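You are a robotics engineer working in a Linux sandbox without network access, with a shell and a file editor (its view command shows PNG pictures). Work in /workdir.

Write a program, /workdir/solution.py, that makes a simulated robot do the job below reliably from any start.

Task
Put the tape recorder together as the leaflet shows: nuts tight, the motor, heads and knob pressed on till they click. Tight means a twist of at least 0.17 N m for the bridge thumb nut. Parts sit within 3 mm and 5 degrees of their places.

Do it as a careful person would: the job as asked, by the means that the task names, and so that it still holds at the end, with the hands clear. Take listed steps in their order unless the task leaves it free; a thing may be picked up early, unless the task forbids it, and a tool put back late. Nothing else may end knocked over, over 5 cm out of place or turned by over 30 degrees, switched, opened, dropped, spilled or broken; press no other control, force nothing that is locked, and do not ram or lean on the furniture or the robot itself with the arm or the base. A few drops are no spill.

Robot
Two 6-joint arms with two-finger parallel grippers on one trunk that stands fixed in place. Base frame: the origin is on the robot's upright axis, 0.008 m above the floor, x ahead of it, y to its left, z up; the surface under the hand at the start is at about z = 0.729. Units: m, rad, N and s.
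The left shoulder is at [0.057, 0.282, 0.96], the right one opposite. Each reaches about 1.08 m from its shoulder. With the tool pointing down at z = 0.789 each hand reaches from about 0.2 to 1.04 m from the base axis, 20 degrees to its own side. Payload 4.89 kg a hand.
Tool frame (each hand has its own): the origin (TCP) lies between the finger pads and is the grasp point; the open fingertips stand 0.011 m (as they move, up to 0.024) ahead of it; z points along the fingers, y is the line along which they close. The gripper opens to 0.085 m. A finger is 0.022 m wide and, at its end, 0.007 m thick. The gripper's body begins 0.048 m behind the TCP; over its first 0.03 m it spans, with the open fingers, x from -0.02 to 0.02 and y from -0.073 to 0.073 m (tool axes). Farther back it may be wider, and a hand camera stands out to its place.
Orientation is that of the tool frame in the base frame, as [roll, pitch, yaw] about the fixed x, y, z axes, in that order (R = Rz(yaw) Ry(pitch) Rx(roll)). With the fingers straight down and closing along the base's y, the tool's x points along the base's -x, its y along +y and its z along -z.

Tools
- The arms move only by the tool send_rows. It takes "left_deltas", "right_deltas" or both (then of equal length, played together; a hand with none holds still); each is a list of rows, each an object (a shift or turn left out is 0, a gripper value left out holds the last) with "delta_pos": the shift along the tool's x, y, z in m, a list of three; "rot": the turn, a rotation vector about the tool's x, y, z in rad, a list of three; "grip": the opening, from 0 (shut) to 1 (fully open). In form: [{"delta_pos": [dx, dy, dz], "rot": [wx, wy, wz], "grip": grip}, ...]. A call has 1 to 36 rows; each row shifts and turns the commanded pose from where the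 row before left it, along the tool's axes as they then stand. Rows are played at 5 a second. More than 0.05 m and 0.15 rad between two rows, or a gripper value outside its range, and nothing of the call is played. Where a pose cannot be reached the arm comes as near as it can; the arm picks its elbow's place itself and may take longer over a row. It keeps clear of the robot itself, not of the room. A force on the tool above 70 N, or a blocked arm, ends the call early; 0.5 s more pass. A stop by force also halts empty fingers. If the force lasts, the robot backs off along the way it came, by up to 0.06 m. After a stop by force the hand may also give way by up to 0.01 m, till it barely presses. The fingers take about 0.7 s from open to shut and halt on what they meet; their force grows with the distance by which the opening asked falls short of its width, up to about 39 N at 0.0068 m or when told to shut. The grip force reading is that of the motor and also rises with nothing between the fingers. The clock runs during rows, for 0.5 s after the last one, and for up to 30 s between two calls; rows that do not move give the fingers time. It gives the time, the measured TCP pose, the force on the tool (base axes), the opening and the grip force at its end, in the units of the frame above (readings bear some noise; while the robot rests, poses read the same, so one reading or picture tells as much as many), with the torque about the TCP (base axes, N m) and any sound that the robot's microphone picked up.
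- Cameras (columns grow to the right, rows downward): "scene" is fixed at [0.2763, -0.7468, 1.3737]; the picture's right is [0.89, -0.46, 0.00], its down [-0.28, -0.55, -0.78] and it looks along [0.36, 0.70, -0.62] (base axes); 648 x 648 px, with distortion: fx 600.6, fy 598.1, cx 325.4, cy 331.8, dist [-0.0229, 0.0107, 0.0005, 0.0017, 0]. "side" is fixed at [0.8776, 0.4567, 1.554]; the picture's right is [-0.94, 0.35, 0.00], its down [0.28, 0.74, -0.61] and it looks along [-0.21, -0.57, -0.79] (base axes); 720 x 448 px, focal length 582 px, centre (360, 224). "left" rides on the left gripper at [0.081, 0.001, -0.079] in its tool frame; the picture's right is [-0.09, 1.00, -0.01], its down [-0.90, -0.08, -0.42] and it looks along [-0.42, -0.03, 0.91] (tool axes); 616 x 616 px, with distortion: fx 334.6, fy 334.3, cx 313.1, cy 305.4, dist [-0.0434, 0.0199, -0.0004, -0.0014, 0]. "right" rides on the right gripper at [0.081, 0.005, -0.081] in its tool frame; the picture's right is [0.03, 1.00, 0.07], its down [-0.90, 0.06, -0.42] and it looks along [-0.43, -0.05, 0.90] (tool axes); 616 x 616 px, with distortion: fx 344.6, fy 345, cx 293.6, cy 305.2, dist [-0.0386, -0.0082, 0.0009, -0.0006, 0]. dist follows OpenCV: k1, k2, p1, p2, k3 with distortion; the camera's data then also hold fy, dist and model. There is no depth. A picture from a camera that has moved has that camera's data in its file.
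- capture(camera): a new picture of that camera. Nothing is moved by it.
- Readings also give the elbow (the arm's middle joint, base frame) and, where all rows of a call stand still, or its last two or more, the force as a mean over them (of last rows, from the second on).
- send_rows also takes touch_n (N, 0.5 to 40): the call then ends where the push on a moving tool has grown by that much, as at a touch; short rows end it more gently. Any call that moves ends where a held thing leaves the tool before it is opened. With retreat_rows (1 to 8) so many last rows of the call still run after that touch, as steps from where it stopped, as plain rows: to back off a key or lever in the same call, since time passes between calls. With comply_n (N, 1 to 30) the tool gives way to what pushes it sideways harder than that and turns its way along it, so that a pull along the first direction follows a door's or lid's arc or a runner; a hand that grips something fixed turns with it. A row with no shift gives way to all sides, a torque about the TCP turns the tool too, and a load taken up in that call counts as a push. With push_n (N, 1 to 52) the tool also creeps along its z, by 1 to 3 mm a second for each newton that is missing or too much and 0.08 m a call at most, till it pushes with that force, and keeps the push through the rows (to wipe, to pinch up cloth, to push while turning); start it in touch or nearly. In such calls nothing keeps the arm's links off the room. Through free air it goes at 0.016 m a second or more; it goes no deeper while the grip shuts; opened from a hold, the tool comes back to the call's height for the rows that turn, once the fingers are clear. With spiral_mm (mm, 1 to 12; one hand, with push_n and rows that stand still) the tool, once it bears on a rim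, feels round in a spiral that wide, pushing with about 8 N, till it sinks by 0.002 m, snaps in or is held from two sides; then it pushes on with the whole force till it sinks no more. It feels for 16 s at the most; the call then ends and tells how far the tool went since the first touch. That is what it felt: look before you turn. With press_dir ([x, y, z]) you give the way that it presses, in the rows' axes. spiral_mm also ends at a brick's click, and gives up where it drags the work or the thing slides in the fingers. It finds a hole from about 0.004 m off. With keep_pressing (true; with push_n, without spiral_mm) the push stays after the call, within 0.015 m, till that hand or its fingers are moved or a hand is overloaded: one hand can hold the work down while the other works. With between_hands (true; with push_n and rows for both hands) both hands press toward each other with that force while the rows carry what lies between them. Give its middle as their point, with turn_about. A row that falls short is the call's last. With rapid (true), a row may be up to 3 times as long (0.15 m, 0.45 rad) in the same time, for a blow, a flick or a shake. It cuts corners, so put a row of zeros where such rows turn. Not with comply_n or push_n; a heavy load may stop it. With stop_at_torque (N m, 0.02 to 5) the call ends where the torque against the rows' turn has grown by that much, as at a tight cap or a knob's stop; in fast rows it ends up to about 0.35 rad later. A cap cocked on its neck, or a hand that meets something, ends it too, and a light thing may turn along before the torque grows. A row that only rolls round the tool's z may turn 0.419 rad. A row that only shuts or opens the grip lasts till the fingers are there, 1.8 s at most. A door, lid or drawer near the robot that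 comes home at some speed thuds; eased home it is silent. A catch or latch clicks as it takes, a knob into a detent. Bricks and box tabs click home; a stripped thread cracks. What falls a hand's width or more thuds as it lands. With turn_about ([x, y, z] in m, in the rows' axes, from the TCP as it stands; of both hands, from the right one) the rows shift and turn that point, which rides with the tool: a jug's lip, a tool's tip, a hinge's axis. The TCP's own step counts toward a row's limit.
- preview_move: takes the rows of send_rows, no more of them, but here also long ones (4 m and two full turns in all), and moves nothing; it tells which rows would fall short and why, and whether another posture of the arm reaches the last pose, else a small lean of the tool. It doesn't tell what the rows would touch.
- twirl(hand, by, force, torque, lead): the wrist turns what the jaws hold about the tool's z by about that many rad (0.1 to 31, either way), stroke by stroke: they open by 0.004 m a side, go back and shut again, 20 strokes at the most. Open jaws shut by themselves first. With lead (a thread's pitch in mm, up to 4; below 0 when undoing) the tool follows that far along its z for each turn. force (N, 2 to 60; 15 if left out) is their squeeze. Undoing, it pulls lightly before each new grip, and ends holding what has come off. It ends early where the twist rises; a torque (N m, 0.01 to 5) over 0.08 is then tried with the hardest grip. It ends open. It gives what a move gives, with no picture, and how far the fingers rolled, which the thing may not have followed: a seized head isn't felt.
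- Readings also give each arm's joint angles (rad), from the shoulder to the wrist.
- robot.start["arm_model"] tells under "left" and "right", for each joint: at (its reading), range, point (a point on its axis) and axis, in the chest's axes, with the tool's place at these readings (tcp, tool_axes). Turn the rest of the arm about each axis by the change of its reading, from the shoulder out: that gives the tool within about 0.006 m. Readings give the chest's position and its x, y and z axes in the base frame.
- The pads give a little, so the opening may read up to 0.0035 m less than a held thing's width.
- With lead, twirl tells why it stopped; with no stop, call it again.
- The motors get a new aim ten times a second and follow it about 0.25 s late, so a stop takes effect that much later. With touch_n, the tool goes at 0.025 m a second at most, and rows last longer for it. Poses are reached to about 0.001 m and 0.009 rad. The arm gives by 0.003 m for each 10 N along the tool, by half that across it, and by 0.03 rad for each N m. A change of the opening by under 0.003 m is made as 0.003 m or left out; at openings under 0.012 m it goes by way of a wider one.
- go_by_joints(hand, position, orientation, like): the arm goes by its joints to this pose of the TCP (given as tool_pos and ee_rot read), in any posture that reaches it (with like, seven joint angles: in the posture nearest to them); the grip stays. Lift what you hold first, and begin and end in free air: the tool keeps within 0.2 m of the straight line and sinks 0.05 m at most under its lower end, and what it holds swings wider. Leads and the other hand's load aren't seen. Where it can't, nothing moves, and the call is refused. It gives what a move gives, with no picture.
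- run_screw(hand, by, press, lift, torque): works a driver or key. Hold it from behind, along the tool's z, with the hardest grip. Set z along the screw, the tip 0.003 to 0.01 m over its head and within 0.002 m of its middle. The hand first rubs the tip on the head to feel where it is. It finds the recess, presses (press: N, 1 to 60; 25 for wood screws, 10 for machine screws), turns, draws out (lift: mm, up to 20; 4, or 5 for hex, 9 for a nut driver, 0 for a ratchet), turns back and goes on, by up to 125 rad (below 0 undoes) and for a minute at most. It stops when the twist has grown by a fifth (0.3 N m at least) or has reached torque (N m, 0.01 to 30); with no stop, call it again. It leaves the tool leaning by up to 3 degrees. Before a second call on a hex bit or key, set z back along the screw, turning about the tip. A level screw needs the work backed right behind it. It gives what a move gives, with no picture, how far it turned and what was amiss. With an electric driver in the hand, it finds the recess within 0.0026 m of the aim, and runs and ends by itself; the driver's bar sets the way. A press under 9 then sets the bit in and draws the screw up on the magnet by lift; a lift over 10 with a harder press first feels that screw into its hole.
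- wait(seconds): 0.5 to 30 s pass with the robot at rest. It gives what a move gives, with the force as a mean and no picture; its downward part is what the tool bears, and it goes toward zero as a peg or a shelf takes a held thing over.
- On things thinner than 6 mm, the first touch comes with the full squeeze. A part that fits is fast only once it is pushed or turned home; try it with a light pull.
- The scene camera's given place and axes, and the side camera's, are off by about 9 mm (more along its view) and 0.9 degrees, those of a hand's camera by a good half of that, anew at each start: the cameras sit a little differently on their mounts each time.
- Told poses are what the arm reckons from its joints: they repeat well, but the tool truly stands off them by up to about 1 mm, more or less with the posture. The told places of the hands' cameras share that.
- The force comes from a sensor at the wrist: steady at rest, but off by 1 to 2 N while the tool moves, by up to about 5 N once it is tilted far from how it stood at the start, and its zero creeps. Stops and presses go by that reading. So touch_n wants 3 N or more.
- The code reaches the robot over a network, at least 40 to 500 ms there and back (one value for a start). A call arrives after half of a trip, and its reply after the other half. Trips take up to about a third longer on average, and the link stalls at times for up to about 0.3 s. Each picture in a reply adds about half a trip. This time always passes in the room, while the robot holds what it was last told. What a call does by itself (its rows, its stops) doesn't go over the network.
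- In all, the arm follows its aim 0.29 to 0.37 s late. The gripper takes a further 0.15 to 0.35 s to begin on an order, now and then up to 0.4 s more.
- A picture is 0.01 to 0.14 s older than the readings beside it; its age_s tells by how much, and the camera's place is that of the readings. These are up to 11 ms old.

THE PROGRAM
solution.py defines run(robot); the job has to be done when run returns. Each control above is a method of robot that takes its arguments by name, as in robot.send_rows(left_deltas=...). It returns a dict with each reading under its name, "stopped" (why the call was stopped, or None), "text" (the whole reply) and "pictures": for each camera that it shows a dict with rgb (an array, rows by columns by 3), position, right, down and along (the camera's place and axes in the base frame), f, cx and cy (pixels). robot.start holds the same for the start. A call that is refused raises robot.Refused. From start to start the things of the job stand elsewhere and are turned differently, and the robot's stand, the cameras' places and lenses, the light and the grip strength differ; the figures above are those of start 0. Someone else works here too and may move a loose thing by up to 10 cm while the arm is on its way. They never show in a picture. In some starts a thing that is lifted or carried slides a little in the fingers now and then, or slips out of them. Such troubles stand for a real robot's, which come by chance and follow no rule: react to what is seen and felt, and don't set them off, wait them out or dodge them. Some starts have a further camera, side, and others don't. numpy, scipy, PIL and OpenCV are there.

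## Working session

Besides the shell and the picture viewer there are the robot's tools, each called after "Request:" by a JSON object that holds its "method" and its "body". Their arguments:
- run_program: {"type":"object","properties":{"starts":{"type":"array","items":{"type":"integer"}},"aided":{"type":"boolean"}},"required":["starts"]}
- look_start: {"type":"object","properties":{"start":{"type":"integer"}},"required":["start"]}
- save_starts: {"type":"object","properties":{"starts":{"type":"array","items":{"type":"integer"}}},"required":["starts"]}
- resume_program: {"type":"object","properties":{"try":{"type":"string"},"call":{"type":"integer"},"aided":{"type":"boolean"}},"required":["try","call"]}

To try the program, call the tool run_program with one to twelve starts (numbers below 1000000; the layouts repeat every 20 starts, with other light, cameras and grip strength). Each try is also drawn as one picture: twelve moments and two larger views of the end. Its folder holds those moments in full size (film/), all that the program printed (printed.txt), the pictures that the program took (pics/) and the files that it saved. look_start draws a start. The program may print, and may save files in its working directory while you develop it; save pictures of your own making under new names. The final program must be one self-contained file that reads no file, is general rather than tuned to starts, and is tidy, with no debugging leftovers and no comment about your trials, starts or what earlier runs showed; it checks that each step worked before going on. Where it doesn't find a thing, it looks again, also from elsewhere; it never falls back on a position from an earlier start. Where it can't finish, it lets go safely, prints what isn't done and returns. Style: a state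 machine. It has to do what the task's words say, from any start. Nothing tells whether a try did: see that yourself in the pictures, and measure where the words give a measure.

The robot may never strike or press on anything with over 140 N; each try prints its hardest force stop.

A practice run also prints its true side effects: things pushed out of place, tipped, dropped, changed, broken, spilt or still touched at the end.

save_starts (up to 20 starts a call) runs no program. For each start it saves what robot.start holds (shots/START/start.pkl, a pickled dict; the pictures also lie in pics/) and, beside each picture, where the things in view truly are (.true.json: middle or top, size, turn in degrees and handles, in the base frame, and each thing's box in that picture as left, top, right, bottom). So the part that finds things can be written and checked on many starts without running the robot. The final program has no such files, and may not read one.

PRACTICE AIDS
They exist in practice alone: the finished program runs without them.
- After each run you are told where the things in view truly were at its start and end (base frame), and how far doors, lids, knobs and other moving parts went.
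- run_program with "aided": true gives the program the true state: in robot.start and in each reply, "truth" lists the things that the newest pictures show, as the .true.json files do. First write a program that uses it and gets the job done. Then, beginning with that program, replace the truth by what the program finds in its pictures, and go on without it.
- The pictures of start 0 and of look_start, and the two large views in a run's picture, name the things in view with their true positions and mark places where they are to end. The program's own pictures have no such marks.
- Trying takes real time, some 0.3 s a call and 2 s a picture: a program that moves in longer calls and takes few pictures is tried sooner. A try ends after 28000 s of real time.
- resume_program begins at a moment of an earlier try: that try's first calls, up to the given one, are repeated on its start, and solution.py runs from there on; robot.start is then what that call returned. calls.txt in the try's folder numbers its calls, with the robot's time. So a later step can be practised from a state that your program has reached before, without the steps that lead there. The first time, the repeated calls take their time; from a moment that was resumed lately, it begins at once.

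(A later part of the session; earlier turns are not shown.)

View /workdir/v/a.png

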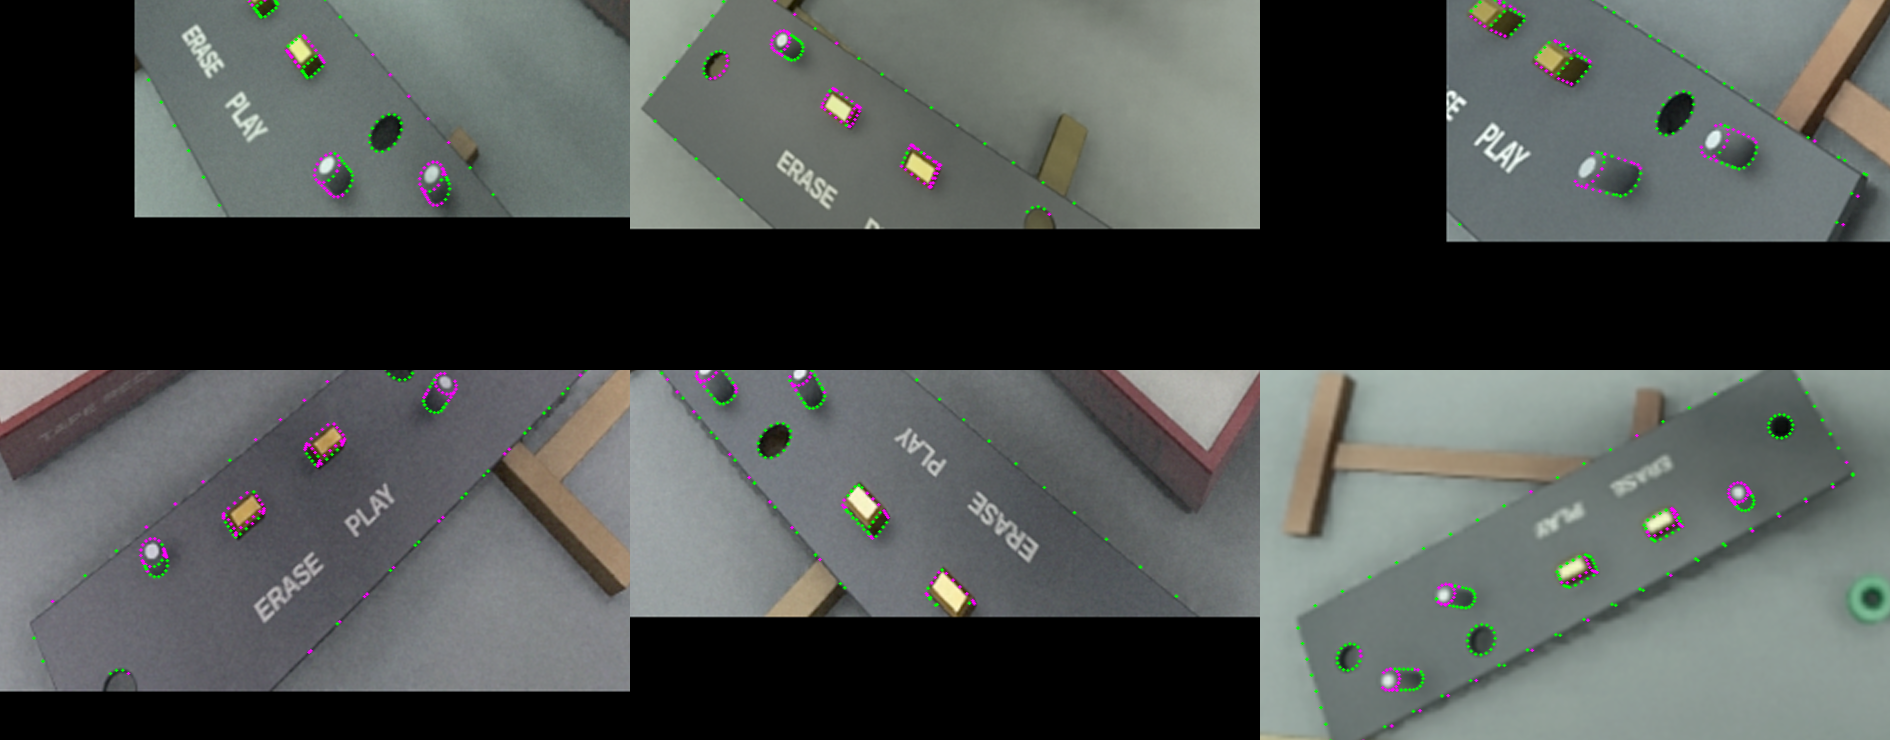

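```bash
cd /workdir && ls -la . parts dev && wc -l parts/*.py && cat parts/10_geometry.py parts/20_shape.py parts/25_kinds.py
```

```text
.:
total 60
drwxr-xr-x  9 agent agent  4096 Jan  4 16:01 .
drwxr-xr-x 22 root  root   4096 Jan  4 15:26 ..
drwxr-xr-x  2 agent agent  4096 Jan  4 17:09 dev
drwxr-xr-x  2 agent agent  4096 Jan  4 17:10 parts
drwxr-xr-x  2 agent agent  4096 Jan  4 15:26 pics
drwxr-xr-x 23 agent agent  4096 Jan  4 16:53 runs
drwxr-xr-x 28 agent agent  4096 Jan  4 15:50 shots
-rw-r--r--  1 agent agent 20261 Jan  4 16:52 solution.py
drwxr-xr-x  3 agent agent  4096 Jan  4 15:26 start0
drwxr-xr-x  2 agent agent  4096 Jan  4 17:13 v

dev:
total 104
drwxr-xr-x 2 agent agent 4096 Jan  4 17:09 .
drwxr-xr-x 9 agent agent 4096 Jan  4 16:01 ..
-rw-r--r-- 1 agent agent 1938 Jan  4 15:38 base0.py
-rw-r--r-- 1 agent agent 1707 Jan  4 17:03 c1.py
-rw-r--r-- 1 agent agent 1081 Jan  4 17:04 c2.py
-rw-r--r-- 1 agent agent  442 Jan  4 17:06 c3.py
-rw-r--r-- 1 agent agent 1695 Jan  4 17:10 c4.py
-rw-r--r-- 1 agent agent 1216 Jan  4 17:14 c5.py
-rw-r--r-- 1 agent agent 7562 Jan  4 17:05 calib.pkl
-rw-r--r-- 1 agent agent 1125 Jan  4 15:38 cam.py
-rw-r--r-- 1 agent agent 4405 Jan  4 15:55 case_fit.pkl
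-rw-r--r-- 1 agent agent 2273 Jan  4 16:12 e1.py
-rw-r--r-- 1 agent agent 1869 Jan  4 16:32 e2.py
-rw-r--r-- 1 agent agent  864 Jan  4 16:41 e3.py
-rw-r--r-- 1 agent agent 2504 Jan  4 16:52 e4.py
-rw-r--r-- 1 agent agent  617 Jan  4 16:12 logs.py
-rw-r--r-- 1 agent agent 2892 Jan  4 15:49 m1.py
-rw-r--r-- 1 agent agent 2625 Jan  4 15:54 m2.py
-rw-r--r-- 1 agent agent 3887 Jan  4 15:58 m3.py
-rw-r--r-- 1 agent agent 3148 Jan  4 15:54 meas.py
-rw-r--r-- 1 agent agent 3344 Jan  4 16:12 mech.py
-rw-r--r-- 1 agent agent 3586 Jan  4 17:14 off.py
-rw-r--r-- 1 agent agent 1286 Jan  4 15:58 rec.py
-rw-r--r-- 1 agent agent 2198 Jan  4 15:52 view0.py

parts:
total 68
drwxr-xr-x 2 agent agent  4096 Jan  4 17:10 .
drwxr-xr-x 9 agent agent  4096 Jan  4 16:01 ..
-rw-r--r-- 1 agent agent  1970 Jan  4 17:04 10_geometry.py
-rw-r--r-- 1 agent agent  6902 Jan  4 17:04 20_shape.py
-rw-r--r-- 1 agent agent  4487 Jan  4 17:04 25_kinds.py
-rw-r--r-- 1 agent agent 12785 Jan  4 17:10 30_vision.py
-rw-r--r-- 1 agent agent  5415 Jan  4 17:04 40_arm.py
-rw-r--r-- 1 agent agent 11781 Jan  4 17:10 45_finding.py
-rw-r--r-- 1 agent agent  3481 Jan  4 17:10 50_bench.py
   76 parts/10_geometry.py
  134 parts/20_shape.py
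   81 parts/25_kinds.py
  248 parts/30_vision.py
  107 parts/40_arm.py
  204 parts/45_finding.py
   67 parts/50_bench.py
  917 total
"""Assembles the tape recorder in the order of its leaflet.

Every part is known as a few cylinders and boxes. Their outlines are fitted to the pictures of the hand cameras, which
gives each pose; the job itself is the state machine at the end of this file.
"""
import functools
import itertools
import time
from dataclasses import dataclass, field
from enum import Enum, auto

import cv2
import numpy as np
from scipy.spatial import cKDTree
from scipy.spatial.transform import Rotation

MM = 0.001
DEG = np.pi / 180
X, Y, UP = np.eye(3)


# ---------------------------------------------------------------------------------------------------------- geometry

def pose(position=(0, 0, 0), axes=np.eye(3)):
    result = np.eye(4)
    result[:3, :3] = axes
    result[:3, 3] = position
    return result


def turn(vector):
    """The rotation matrix of a rotation vector."""
    return cv2.Rodrigues(np.asarray(vector, float))[0]


def turn_vector(axes):
    return Rotation.from_matrix(axes).as_rotvec()


def inverse(frame):
    return pose(-frame[:3, :3].T @ frame[:3, 3], frame[:3, :3].T)


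def apply(frame, points):
    return np.asarray(points) @ frame[:3, :3].T + frame[:3, 3]


def shifted(frame, shift):
    return pose(frame[:3, 3] + shift, frame[:3, :3])


def unit(vectors):
    return vectors / np.maximum(np.linalg.norm(vectors, axis=-1, keepdims=True), 1e-12)


def heading(vector):
    return np.arctan2(vector[1], vector[0])


def wrapped(angle):
    return (angle + np.pi) % (2 * np.pi) - np.pi


def angle_between(first, second):
    return np.arccos(np.clip(unit(first) @ unit(second), -1, 1))


def apart(first, second):
    """The level distance of two points."""
    return np.hypot(first[0] - second[0], first[1] - second[1])


def tool_axes(yaw, lean=0.0):
    """The tool pointing down with its camera looking toward yaw; a positive lean tips the fingers that way too."""
    return turn(UP * yaw) @ turn(-Y * lean) @ np.diag([-1.0, 1.0, -1.0])


# ------------------------------------------------------------------------------------------------------------ shapes

@dataclass
class Round:
    """An upright cylinder, in mm; without height it is a mark or a hole's mouth."""
    radius: float
    bottom: float
    top: float
    paint: str
    x: float = 0.0
    y: float = 0.0
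    outlined: bool = True


@dataclass
class Block:
    """A box, in mm; flat in one direction it is a mark or a socket's mouth."""
    length: float
    width: float
    bottom: float
    top: float
    paint: str
    x: float = 0.0
    y: float = 0.0
    outlined: bool = True


class Shape:
    """A rigid thing made of rounds and blocks, scaled to metres."""

    def __init__(self, pieces, scale=1.0):
        size = scale * MM
        self.pieces = pieces
        self.is_round = np.array([isinstance(piece, Round) for piece in pieces])
        self.middles = size * np.array([(piece.x, piece.y, (piece.bottom + piece.top) / 2) for piece in pieces])
        self.halves = size * np.array([
            (*((piece.radius, piece.radius) if is_round else (piece.length / 2, piece.width / 2)),
             (piece.top - piece.bottom) / 2) for piece, is_round in zip(pieces, self.is_round)])
        self.solid = self.halves.min(axis=1) > 0
        self.height = (self.middles + self.halves)[:, 2].max()
        self.radius = self.halves[:, :2].max()
        self.middle = UP * self.height / 2
        self.extent = np.linalg.norm(np.abs(self.middles - self.middle) + self.halves, axis=1).max()
        edges = [(np.empty((0, 3)), np.empty((0, 3)))]
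        edges += [self._rims(i) if self.is_round[i] else self._borders(i)
                  for i, piece in enumerate(pieces) if piece.outlined]
        self.edge_points, self.edge_ways = (np.vstack(column) for column in zip(*edges))
        spots = [self._spots(i) for i in range(len(pieces))]
        self.spots = np.vstack(spots)
        self.paints = np.repeat([piece.paint for piece in pieces], [len(points) for points in spots])

    def _rims(self, index):
        radius, _, half = self.halves[index]
        count = int(np.clip(round(self.pieces[index].radius / 3) * 8, 16, 40))
        angles = np.arange(count) * 2 * np.pi / count
        outward = np.column_stack([np.cos(angles), np.sin(angles), 0 * angles])
        levels = (-half, half) if half > 0 else (0.0,)
        points = [self.middles[index] + radius * outward + UP * level for level in levels]
        return np.vstack(points), np.tile(np.cross(UP, outward), (len(levels), 1))

    def _borders(self, index):
        half = self.halves[index]
        points, ways = [], []
        for axis in np.flatnonzero(half):
            count = int(np.clip(round(np.sqrt(half[axis] / MM)) * 2, 2, 24))
            for corner in itertools.product(*[{0.0} if i == axis else {-half[i], half[i]} for i in range(3)]):
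                steps = (2 * np.arange(count) + 1 - count) / (count + 0.5) * half[axis]
                points.append(self.middles[index] + corner + np.outer(steps, np.eye(3)[axis]))
                ways.append(np.tile(np.eye(3)[axis], (count, 1)))
        return np.vstack(points), np.vstack(ways)

    def _spots(self, index):
        """Points on the faces of a piece where its paint is looked for."""
        if self.is_round[index]:
            ring = [(np.cos(angle), np.sin(angle)) for angle in np.arange(8) * np.pi / 4]
            spots = [(x * part, y * part, z) for x, y in ring for part, z in ((0.8, -1), (1, 0), (0.8, 1))]
        else:
            spots = [np.roll((side, a, b), axis) for axis in range(3) for side in (-1, 1)
                     for a in (-0.6, 0.6) for b in (-0.6, 0.6) if self.solid[index] or not self.halves[index, axis]]
        return self.middles[index] + np.unique(np.array(spots) * self.halves[index], axis=0) \
            if self.solid[index] or not self.is_round[index] else \
            self.middles[index] + np.array(spots[::3]) * self.halves[index]

    def edges(self, eye):
        """Points and directions of all edges, with the flanks that the cylinders show to the eye."""
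        tall = self.is_round & (self.halves[:, 2] > 1.6 * MM)
        middles, halves = self.middles[tall], self.halves[tall]
        toward = (eye - middles) * (1, 1, 0)
        cosine = np.minimum(halves[:, :1] / np.maximum(np.linalg.norm(toward, axis=1, keepdims=True), 1e-9), 1)
        toward = unit(toward)
        flanks = [middles + halves[:, :1] * (cosine * toward + side * np.sqrt(1 - cosine ** 2) * np.cross(UP, toward))
                  + UP * halves[:, 2:] * level for side in (-1, 1) for level in (-0.72, -0.36, 0, 0.36, 0.72)]
        return np.vstack([self.edge_points, *flanks]), np.vstack([self.edge_ways, np.tile(UP, (10 * len(middles), 1))])

    def hides(self, points, eye, margin=-0.1 * MM):
        """Which points the solid pieces, grown by the margin, hide from the eye."""
        halves, is_round = self.halves[self.solid] + margin, self.is_round[self.solid]
        start = points[:, None] - self.middles[self.solid]
        ray = (eye - points)[:, None] + 1e-12
        first, second = (-halves - start) / ray, (halves - start) / ray
        enter, leave = np.minimum(first, second).max(axis=2), np.maximum(first, second).min(axis=2)
        level = (ray[..., :2] ** 2).sum(axis=2)
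        nearest = -(start[..., :2] * ray[..., :2]).sum(axis=2) / level
        chord = np.sqrt(np.maximum(nearest ** 2 - ((start[..., :2] ** 2).sum(axis=2) - halves[:, 0] ** 2) / level, 0))
        enter = np.where(is_round, np.maximum(enter, nearest - chord), enter)
        leave = np.where(is_round, np.minimum(leave, nearest + chord), leave)
        return (np.minimum(leave, 1) > np.maximum(enter, 0)).any(axis=1)

    def distances(self, points):
        """The distance of each point from each solid piece, below zero inside it."""
        offset = np.abs(points[:, None] - self.middles[self.solid])
        outside = offset - self.halves[self.solid]
        is_round = self.is_round[self.solid]
        outside[:, is_round, 0] = np.hypot(offset[:, is_round, 0], offset[:, is_round, 1]) \
            - self.halves[self.solid][is_round, 0]
        outside[:, is_round, 1] = -1
        return np.linalg.norm(np.maximum(outside, 0), axis=2) + np.minimum(outside.max(axis=2), 0)


def tip_reach(gap):
    """How far the fingertips stand ahead of the TCP at an opening; they swing on links of 57 mm."""
    return np.sqrt(0.057 ** 2 - ((gap - 0.0127) / 2) ** 2) - 0.0326


def finger_pieces(gap):
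    half, tip = gap / 2 / MM, tip_reach(gap) / MM
    pieces = []
    for side in (-1, 1):
        pieces += [Block(22, 7.5, tip - 38, tip, 'black', y=side * (half + 3.75)),
                   Block(16, 14, tip - 38, tip - 7, 'black', y=side * (half + 7)),
                   Block(28, 38, tip - 52, tip - 36, 'black', y=side * (half + 19))]
    return pieces + [Block(40, 150, -95, tip - 48, 'black')]



# --------------------------------------------------------------------------------------------------- the kit's parts
# Sizes are in mm for a kit of scale one. The case's x points to the right and its y to the back.

DECK, WASHER, PILLAR, PLATE = 32.0, 33.0, 52.6, 4.0
SUPPLY, TAKE_UP, MOTOR_HOLE = (-50.1, 42.4), (50.1, 42.4), (-28.0, -4.0)
IDLER_PIN, FLYWHEEL_PIN, KNOB_PIN = (-6.4, -11.55), (34.0, -26.0), (98.1, 6.1)
STUDS = ((-72.0, -40.0), (72.0, -40.0))
BRIDGE_MIDDLE = (0.0, -38.0)
BRIDGE_HOLES, GUIDE_PINS = ((-72.0, -2.0), (72.0, -2.0)), ((-52.0, 13.0), (56.0, 13.0))
CAPSTAN_HOLE, ROLLER_PIN, ERASE_PEG, PLAY_PEG = (34.0, 12.0), (34.0, -1.0), (-28.0, 8.5), (0.0, 8.5)


@dataclass(eq=False)
class Kind:
    """A sort of part: its pieces, the paint that betrays it, and the ways it may lie, the usual one first."""
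    name: str
    pieces: list
    key_paint: str
    rests: tuple = ((0, 0),)
    is_round: bool = True
    reversible: bool = False
    handle: int = 0


def pin(place, top):
    return [Round(6.2, WASHER, WASHER, '', *place), Round(2.95, WASHER, top - 2.3, '', *place),
            Round(2.0, top - 2.3, top, '', *place, outlined=False)]


def stud(place):
    return [Round(5.8, DECK, PILLAR, '', *place), Round(3.0, PILLAR, 67.5, '', *place),
            Round(2.0, 67.5, 69.5, '', *place, outlined=False)]


def head(name, paint):
    pieces = [Block(17, 13, 0, 17, paint), Block(3, 0, 5, 13, '', y=6.5), Block(12, 8, 0, 0, '')]
    return Kind(name, pieces, paint, ((90, 0), (0, 0), (-90, 0), (180, 0), (0, 90), (0, -90)), is_round=False)


def wheel(name, radius, height, core, paint, bore):
    faces = [Round(*size) for level in (0, height) for size in ((core, level, level, paint), (bore, level, level, ''))]
    return Kind(name, [Round(radius, 0, height, 'black'), *faces], 'black', ((0, 0), (90, 0)), reversible=True)


def reel(name, paint, core):
    pieces = [Round(29, 0, 1.5, ''), Round(29, 10.5, 12, paint), core, Round(3.6, 12, 12, '')]
    return Kind(name, pieces, paint, reversible=True)


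CASE = Kind('case', [
    Block(225.7, 154.6, 0, DECK, 'cream', y=0.4, outlined=False), Block(225.7, 154.6, DECK, DECK, '', y=0.4),
    Block(232.1, 161, 32.9, 32.9, '', y=0.4), Round(13.4, DECK, DECK, '', *MOTOR_HOLE),
    *[Block(3.2, 161, 0, 32.9, 'red', side * 114.45, 0.4, False) for side in (-1, 1)],
    *[Block(232.1, 3.2, 0, 32.9, 'red', 0, 0.4 + side * 78.9, False) for side in (-1, 1)],
    *pin(SUPPLY, 72), *pin(TAKE_UP, 72), *pin(IDLER_PIN, 49.5), *pin(FLYWHEEL_PIN, 45.5), *pin(KNOB_PIN, 46.5),
    *stud(STUDS[0]), *stud(STUDS[1])], 'red', is_round=False)
BRIDGE = Kind('bridge', [
    Block(168, 42, 0, PLATE, 'dark'), Round(4.2, PLATE, PLATE, '', *CAPSTAN_HOLE),
    *[Round(3.7, PLATE, PLATE, '', *place) for place in BRIDGE_HOLES],
    *[Round(2.75, PLATE, 18, '', *place) for place in (*GUIDE_PINS, ROLLER_PIN)],
    *[Round(2.0, 18, 20, '', *place, outlined=False) for place in (*GUIDE_PINS, ROLLER_PIN)],
    *[Block(9, 5, PLATE, 11.5, 'brass', *place) for place in (ERASE_PEG, PLAY_PEG)]], 'dark', is_round=False)
FLYWHEEL = Kind('flywheel', [Round(26.7, 0, 14, 'brass'), Round(3, 14, 40, ''), Round(2, 40, 42, '', outlined=False)],
                'brass', ((0, 0), (131, 0)))
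MOTOR = Kind('motor', [Round(13, 0, 22, 'steel'), Round(15.7, 22, 24, 'steel'), Round(6.8, 24, 38, 'brass')],
             'brass', ((82, 0), (0, 0)), handle=2)
PLATTER = Kind('platter', [Round(19.7, 0, 12, 'blue'), Round(8.6, 12, 18, 'blue'), Round(3.1, 18, 18, '')],
               'blue', ((0, 0), (90, 0), (180, 0)))
NUT = Kind('thumb nut', [Round(10.5, 5, 15, 'steel'), Round(7, 0, 5, 'steel'), Round(3.3, 15, 15, '')],
           'steel', ((0, 0), (90, 0), (180, 0)))
GUIDE = Kind('tape guide', [Round(6.5, 0, 1.9, 'green'), Round(5.5, 1.9, 12.1, 'green', outlined=False),
                            Round(6.5, 12.1, 14, 'green'), Round(3.65, 14, 14, '')],
             'green', ((0, 0), (90, 0)), reversible=True)
KNOB = Kind('knob', [Round(10, 0, 16, 'orange'), Round(8.5, 16, 17, 'orange', outlined=False), Round(4, 0, 0, '')],
            'orange', ((0, 0), (90, 0), (180, 0)))
IDLER, ROLLER = wheel('idler', 15, 12, 10.8, 'yellow', 3.9), wheel('pinch roller', 9.25, 12.7, 5.7, 'brass', 3.65)
ERASE_HEAD, PLAY_HEAD = head('erase head', 'red'), head('play head', 'steel')
FULL_REEL = reel('full reel', 'tan', Round(27, 1.5, 10.5, '', outlined=False))
EMPTY_REEL = reel('empty reel', 'white', Round(11, 1.5, 10.5, '', outlined=False))
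```

```bash
cd /workdir && cat parts/30_vision.py parts/40_arm.py
```

```text
# ---------------------------------------------------------------------------------------------------------- pictures

EDGE_NOISE = 0.7  # pixels
FAINT = 0.018  # the slope of the log brightness, per cell, below which an edge is lost in the grain
DIRECTIONS = 12
COMPASS = np.array([(np.cos(angle), np.sin(angle), 0) for angle in (np.arange(16) + 0.5) * np.pi / 8])
ANY = (-999, 999)
SOFTNESS = (7, 0.12, 0.2)
PAINTS = {  # ranges of hue, saturation and brightness, where the mat is a grey of brightness one
    'red': ((-16, 10), (0.33, 1), ANY), 'orange': ((12, 33), (0.55, 1), ANY), 'tan': ((14, 36), (0.25, 0.6), ANY),
    'brass': ((29, 54), (0.33, 1), ANY), 'yellow': ((34, 58), (0.45, 1), ANY), 'green': ((118, 158), (0.22, 1), ANY),
    'blue': ((204, 228), (0.38, 1), ANY), 'cream': (ANY, (0, 0.2), (0.6, 9)), 'steel': (ANY, (0, 0.13), (0.3, 9)),
    'white': (ANY, (0, 0.1), (0.7, 9)), 'dark': (ANY, (0, 0.2), (0, 0.75)), 'black': (ANY, ANY, (0, 0.5))}


class View:
    """A picture of a hand's camera, with the state of that hand."""

    def __init__(self, picture, arm):
        self.arm, self.tool, self.gap = arm, arm.tool.copy(), arm.gap
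        self.fingers = Shape(finger_pieces(arm.gap))
        self.image = cv2.GaussianBlur(np.asarray(picture['rgb'], np.float32), (0, 0), 0.7)
        axes = np.column_stack([picture['right'], picture['down'], picture['along']])
        self.told = pose(picture['position'], Rotation.from_matrix(axes).as_matrix())
        self.focal = np.array([picture['f'], picture.get('fy', picture['f'])])
        self.centre = np.array([picture['cx'], picture['cy']])
        self.lens = np.asarray(picture.get('dist', np.zeros(5)), float)

    @property
    def frame(self):
        return self.told @ self.arm.camera_fix

    @property
    def eye(self):
        return self.frame[:3, 3]

    def project(self, points):
        points = apply(inverse(self.frame), points)
        depth = np.maximum(points[..., 2], 1e-3)
        x, y = np.clip(points[..., 0] / depth, -1.5, 1.5), np.clip(points[..., 1] / depth, -1.5, 1.5)
        k1, k2, p1, p2, k3 = self.lens
        square = x * x + y * y
        radial = 1 + square * (k1 + square * (k2 + square * k3))
        return np.stack([x * radial + 2 * p1 * x * y + p2 * (square + 2 * x * x),
                         y * radial + 2 * p2 * x * y + p1 * (square + 2 * y * y)], axis=-1) * self.focal + self.centre

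    def rays(self, pixels):
        plane = cv2.undistortPoints(((pixels - self.centre) / self.focal)[:, None], np.eye(3), self.lens)[:, 0]
        return unit(np.column_stack([plane, np.ones(len(plane))])) @ self.frame[:3, :3].T

    def shows(self, points, margin=4 * MM):
        """Which points lie in the picture and clear of the fingers."""
        to_tool, pixels = inverse(self.tool), self.project(points)
        return ((pixels > 6) & (pixels < np.array(self.image.shape[1::-1]) - 7)).all(axis=1) \
            & ~self.fingers.hides(apply(to_tool, points), apply(to_tool, self.eye), margin)

    def sample(self, pixels):
        places = np.asarray(pixels, np.float32).reshape(len(pixels), -1, 2)
        colours = cv2.remap(self.image, places, None, cv2.INTER_CUBIC, borderMode=cv2.BORDER_REPLICATE)
        return colours.reshape(*pixels.shape[:-1], 3)

    def snap(self, pixels, normals, reach):
        """How far along each normal the nearest clear edge lies, in pixels, and how much that is worth."""
        steps = np.arange(-reach - 1, reach + 1.01, 0.5)
        along = normals[:, ::-1] * (1, -1)
        places = pixels[:, None, None] + steps[:, None, None] * normals[:, None, None] \
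            + np.array([[-1], [0], [1]]) * along[:, None, None]
        profile = self.sample(places).mean(axis=2)
        slope = np.linalg.norm(profile[:, 2:] - profile[:, :-2], axis=2)
        before, peak, after, steps = slope[:, :-2], slope[:, 1:-1], slope[:, 2:], steps[2:-2]
        merit = np.where((peak >= before) & (peak > after), np.sqrt(peak) * np.exp(-0.7 * (steps / reach) ** 2), 0)
        best = np.arange(len(pixels)), merit.argmax(axis=1)
        before, peak, after, found = before[best], peak[best], after[best], merit[best] > 0
        offsets = np.where(found, steps[best[1]] + (before - after) / 4 / np.minimum(before - 2 * peak + after, -1e-6), 0)
        return offsets, found * peak ** 2 / (peak ** 2 + 64) / (1 + (offsets / (0.3 * reach)) ** 2)

    def measure(self, points, ways, reach):
        """For points on edges: pixels gained across the edge per metre moved, pixels missing, and weights."""
        pixels = self.project(points)
        slopes = np.stack([self.project(points + axis * 1e-5) - pixels for axis in np.eye(3)], axis=1) / 1e-5
        along = (slopes * ways[:, :, None]).sum(axis=1)
        normals = unit(along)[:, ::-1] * (1, -1)
        offsets, weights = self.snap(pixels, normals, reach) if len(points) else (np.zeros(0), np.zeros(0))
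        return (slopes * normals[:, None]).sum(axis=2), offsets, weights / EDGE_NOISE ** 2


@dataclass(eq=False)
class Thing:
    """A part where it was seen. A fitted part has a holder, and follows it."""
    kind: Kind
    shape: Shape
    frame: np.ndarray
    score: float = 0.0
    holder: object = None
    offset: np.ndarray = None

    @property
    def middle(self):
        return apply(self.frame, self.shape.middle)

    @property
    def tilt(self):
        return angle_between(self.frame[:3, 2], UP)

    def at(self, frame):
        return Thing(self.kind, self.shape, frame)

    def hides(self, points, eye, margin=-0.1 * MM):
        back = inverse(self.frame)
        return self.shape.hides(apply(back, points), apply(back, eye), margin)

    def outline(self, eye):
        """The points and directions of the edges that the thing turns to the eye."""
        eye = apply(inverse(self.frame), eye)
        points, ways = self.shape.edges(eye)
        seen = ~self.shape.hides(points, eye)
        return apply(self.frame, points[seen]), ways[seen] @ self.frame[:3, :3].T


def in_sight(points, eye, blockers):
    seen = np.ones(len(points), bool)
    for blocker in blockers:
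        seen &= ~blocker.hides(points, eye, 0.8 * MM)
    return seen


def edge_terms(thing, view, reach, blockers=(), margin=4 * MM):
    points, ways = thing.outline(view.eye)
    seen = view.shows(points, margin) & in_sight(points, view.eye, blockers)
    return (points[seen], *view.measure(points[seen], ways[seen], reach))


def motion_columns(points, slopes, frame):
    """What a small shift and turn in a frame does to the edges' offsets."""
    return np.hstack([slopes @ frame[:3, :3], np.cross(points - frame[:3, 3], slopes) @ frame[:3, :3]])


def motion(values):
    return pose(values[:3], turn(values[3:6]))


def solve(terms, values, spreads):
    """One step of weighted least squares, with the values drawn toward zero by their spreads."""
    columns, offsets, weights = (np.concatenate(column) for column in zip(*terms))
    stiffness = 1 / np.asarray(spreads) ** 2
    return values + np.linalg.solve(columns.T @ (columns * weights[:, None]) + np.diag(stiffness),
                                    columns.T @ (offsets * weights) - stiffness * values)


def fit(thing, views, freedom, blockers=(), reaches=(4, 3, 2, 2), axes=np.eye(3), margin=4 * MM):
    """Moves the thing till its edges lie on those in the views. Its freedom is in mm and degrees, along the axes."""
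    pivot, first, values = pose(thing.middle, axes), thing.frame, np.zeros(6)
    for reach in reaches if views else ():
        terms = []
        for view in views:
            points, slopes, offsets, weights = edge_terms(thing, view, reach, blockers, margin)
            terms.append((motion_columns(points, slopes, pivot), offsets, weights))
        values = solve(terms, values, np.array(freedom) * np.repeat((MM, DEG), 3))
        thing.frame = pivot @ motion(values) @ inverse(pivot) @ first
    return thing


class Overhead:
    """A patch of a view, redrawn as from straight above, in which a thing's likeness can be slid about."""

    def __init__(self, view, middle, span, margin, cell):
        self.view, self.middle, self.cell = view, np.array(middle, float), cell
        self.span, self.margin = int(span / cell), int(margin / cell)
        steps = np.arange(-self.span - self.margin, self.span + self.margin + 1) * cell
        self.grid = self.middle + steps[:, None, None] * X + steps[:, None] * Y
        coarse = self.grid[::4, ::4]
        shown = view.shows(coarse.reshape(-1, 3)).reshape(coarse.shape[:2])
        self.shown = cv2.resize(shown.astype(np.float32), self.grid.shape[:2]) > 0.99
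        self.colours = np.maximum(view.sample(view.project(self.grid)) / view.arm.mat_colour, 0.01).astype(np.float32)
        self.paints = {}

    def paint(self, name):
        """How well each cell's hue, saturation and brightness suit a paint."""
        if name not in self.paints:
            hue, saturation, brightness = cv2.split(cv2.cvtColor(self.colours, cv2.COLOR_RGB2HSV))
            match = 1.0
            for value, (low, high), soft in zip(((hue + 60) % 360 - 60, saturation, brightness), PAINTS[name], SOFTNESS):
                match = match * np.clip(1 + np.minimum(value - low, high - value) / soft, 0, 1)
            self.paints[name] = np.where(self.shown, match, np.float32(0.4))
        return self.paints[name]

    def contrast(self):
        """The products of the colour slopes along x and y, without those of soft shadows."""
        levels = np.log(self.colours + 0.15)
        levels = cv2.GaussianBlur(levels, (0, 0), 0.6) - cv2.GaussianBlur(levels, (0, 0), 4)
        along_x, along_y = np.gradient(levels, axis=(0, 1))
        return [(a * b).sum(axis=2) for a, b in ((along_x, along_x), (along_x, along_y), (along_y, along_y))]

    def plain(self):
        xx, _, yy = self.contrast
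        return np.where(self.shown, 1 / (1 + ((xx + yy) / (3 * FAINT) ** 2) ** 2), np.float32(0.7))

    def edges(self):
        """For each direction, how clearly an edge runs that way through each cell."""
        xx, xy, yy = self.contrast
        whole = (xx + yy + FAINT ** 2 + 0.3 * cv2.GaussianBlur(xx + yy, (0, 0), 2.5)) / 1.1
        maps = []
        for angle in np.arange(DIRECTIONS) * np.pi / DIRECTIONS:
            cosine, sine = float(np.cos(angle)), float(np.sin(angle))
            across = (xx * sine ** 2 - 2 * xy * sine * cosine + yy * cosine ** 2) / whole
            maps.append(np.where(self.shown, np.minimum(across, 1) ** 3, np.float32(0.25)))
        return maps

    def cells(self, points):
        """Where the points appear, in cells from the middle."""
        eye = self.view.eye
        rays = points - eye
        return (eye + rays * (self.middle[2] - eye[2]) / rays[:, 2:] - self.middle)[:, :2] / self.cell

    def slide(self, maps, points, stride=1):
        """The mean of the maps at the points, for every level shift within the span."""
        size = 2 * self.span + 1
        corners = np.clip(np.rint(self.cells(points)).astype(int) + self.margin, 0, 2 * self.margin)
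        total = np.zeros((size, size), np.float32)[::stride, ::stride].copy()
        for values, (row, column) in zip(maps, corners.tolist()):
            total += values[row:row + size:stride, column:column + size:stride]
        return total / max(len(points), 1)

    def likeness(self, thing, blockers=()):
        """How much the patch looks like the thing, by its edges, paints and plain surroundings, for every shift."""
        eye = self.view.eye
        points, ways = thing.outline(eye)
        seen = in_sight(points, eye, blockers)
        runs = self.cells(points[seen] + ways[seen] * 1e-4) - self.cells(points[seen])
        directions = np.rint(heading(runs.T) / np.pi * DIRECTIONS).astype(int) % DIRECTIONS
        scores = self.slide([self.edges[direction] for direction in directions], points[seen])
        spots = apply(thing.frame, thing.shape.spots)
        seen = ~thing.hides(spots, eye) & in_sight(spots, eye, blockers)
        for name in set(thing.shape.paints[seen]) - {''}:
            scores *= 0.15 + 0.85 * self.slide(itertools.repeat(self.paint(name)),
                                               spots[seen & (thing.shape.paints == name)])
        around = points[(self.cells(points) @ COMPASS[:, :2].T).argmax(axis=0)] + COMPASS * 6 * self.cell
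        return scores * (0.3 + 0.7 * self.slide(itertools.repeat(self.plain), around))

    def peak(self, scores, stride=1):
        """The best score and the shift that gives it."""
        index = np.unravel_index(scores.argmax(), scores.shape)
        return float(scores[index]), np.append((np.array(index) * stride - self.span) * self.cell, 0)

# -------------------------------------------------------------------------------------------------------------- arms

ROW_STEP, ROW_TURN, ROWS_PER_CALL = 0.045, 0.14, 36
FULL_GAP = 0.085


class Arm:
    """One arm with its gripper and camera. It keeps track of the commanded pose, on which the rows build."""

    def __init__(self, robot, side):
        self.robot, self.side = robot, side
        self.sign = 1 if side == 'left' else -1
        self.camera_fix = np.eye(4)
        self.mat_colour = np.full(3, 145.0)
        self.load = None
        self.read(robot.start)
        self.aim = self.tool.copy()
        model = robot.start['arm_model'][side]
        points = np.array(model['point']) + robot.start['chest position']
        across = np.array(model['axis'][1])
        self.base = points[0]
        self.upper_arm, self.forearm = (np.linalg.norm(np.cross(points[b] - points[a], across))
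                                        for a, b in ((1, 3), (3, 4)))
        self.side_step = (points[6] - points[0]) @ across
        self.wrist_step = abs((points[6] - points[5]) @ model['axis'][5])
        self.hand_length = abs((np.array(model['tcp']) - model['point'][5]) @ model['axis'][6])

    def read(self, reply):
        def reading(name):
            return reply[f'{self.side}_{name}']
        self.tool = pose(reading('tool_pos'), Rotation.from_euler('xyz', reading('ee_rot')).as_matrix())
        self.force, self.torque = np.array(reading('ft_force')), np.array(reading('wrist_torque'))
        self.gap, self.stopped, self.text = reading('finger_gap'), reply['stopped'], reply['text']

    def posture(self, tool):
        """The arm's heading and the places of its wrist joints for a tool pose."""
        outer = tool[:3, 3] - self.hand_length * tool[:3, 2]
        way = heading(outer - self.base) - np.arcsin(self.side_step / max(apart(outer, self.base), 0.2))
        across = np.array([-np.sin(way), np.cos(way), 0])
        middle = outer + self.wrist_step * unit(np.cross(across, tool[:3, 2]))
        return way, outer, middle, middle - self.side_step * across

    def roll(self, tool):
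        """The hand's turn against the arm's heading, which the last joint has to make."""
        return wrapped(heading(tool[:3, 1]) - np.pi / 2 - self.posture(tool)[0])

    def strain(self, tool):
        """Zero for an easy pose, one at the end of the arm's reach or of its wrist's turn."""
        stretch = np.linalg.norm(self.posture(tool)[3] - self.base)
        far = (stretch - (self.upper_arm + self.forearm - 0.046)) / 0.04
        return max(0.0, far, (0.26 - stretch) / 0.08, (abs(self.roll(tool)) - 120 * DEG) / (40 * DEG))

    def route(self, start, goal, step=ROW_STEP):
        """Poses, a row apart, on the straight way; the hand turns the way round that its last joint allows."""
        spin = self.roll(goal) + self.posture(goal)[0] - self.roll(start) - self.posture(start)[0]
        tilt = turn_vector((turn(UP * spin) @ start[:3, :3]).T @ goal[:3, :3])
        shift = goal[:3, 3] - start[:3, 3]
        count = int(np.ceil(max(np.linalg.norm(shift) / step, np.hypot(spin, np.linalg.norm(tilt)) / ROW_TURN, 1)))
        return [pose(start[:3, 3] + shift * part, turn(UP * spin * part) @ start[:3, :3] @ turn(tilt * part))
                for part in np.arange(1, count + 1) / count]

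    @staticmethod
    def rows(poses):
        steps = [inverse(before) @ after for before, after in zip(poses, poses[1:])]
        return [{'delta_pos': step[:3, 3].tolist(), 'rot': turn_vector(step[:3, :3]).tolist()} for step in steps]

    def send(self, rows, **options):
        self.read(self.robot.send_rows(**{f'{self.side}_deltas': rows}, **options))

    def move(self, *goals, step=ROW_STEP, gap=None, **options):
        """Goes through the goals on straight lines and tells whether it got there without a stop."""
        poses = [self.aim]
        for goal in goals:
            poses += self.route(poses[-1], goal, step)
        for first in range(0, len(poses) - 1, ROWS_PER_CALL):
            stretch = poses[first:first + ROWS_PER_CALL + 1]
            rows = self.rows(stretch)
            if gap is not None:
                rows[0]['grip'] = float(np.clip(gap / FULL_GAP, 0, 1))
            self.send(rows, **options)
            if self.stopped:
                self.aim = self._halted_aim(stretch)
                return False
            self.aim = stretch[-1]
        return True

    def _halted_aim(self, poses):
        """After a stop the commanded pose lies on the way, as far along as the tool got."""
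        places = np.array([frame[:3, 3] for frame in poses])
        legs = np.diff(places, axis=0)
        parts = ((self.tool[:3, 3] - places[:-1]) * legs).sum(axis=1) / np.maximum((legs ** 2).sum(axis=1), 1e-12)
        nearest = places[:-1] + legs * np.clip(parts, 0, 1)[:, None]
        leg = np.linalg.norm(nearest - self.tool[:3, 3], axis=1).argmin()
        turning = np.linalg.norm(turn_vector(poses[leg][:3, :3].T @ poses[leg + 1][:3, :3])) > 0.005
        return pose(nearest[leg], (self.tool if turning else poses[leg])[:3, :3])

    def grip(self, gap):
        self.send([{'grip': float(np.clip(gap / FULL_GAP, 0, 1))}])

    def rest(self, seconds=0.5):
        self.read(self.robot.wait(seconds=seconds))

    def look(self):
        self.rest()
        return View(self.robot.capture(camera=self.side)['pictures'][self.side], self)
```

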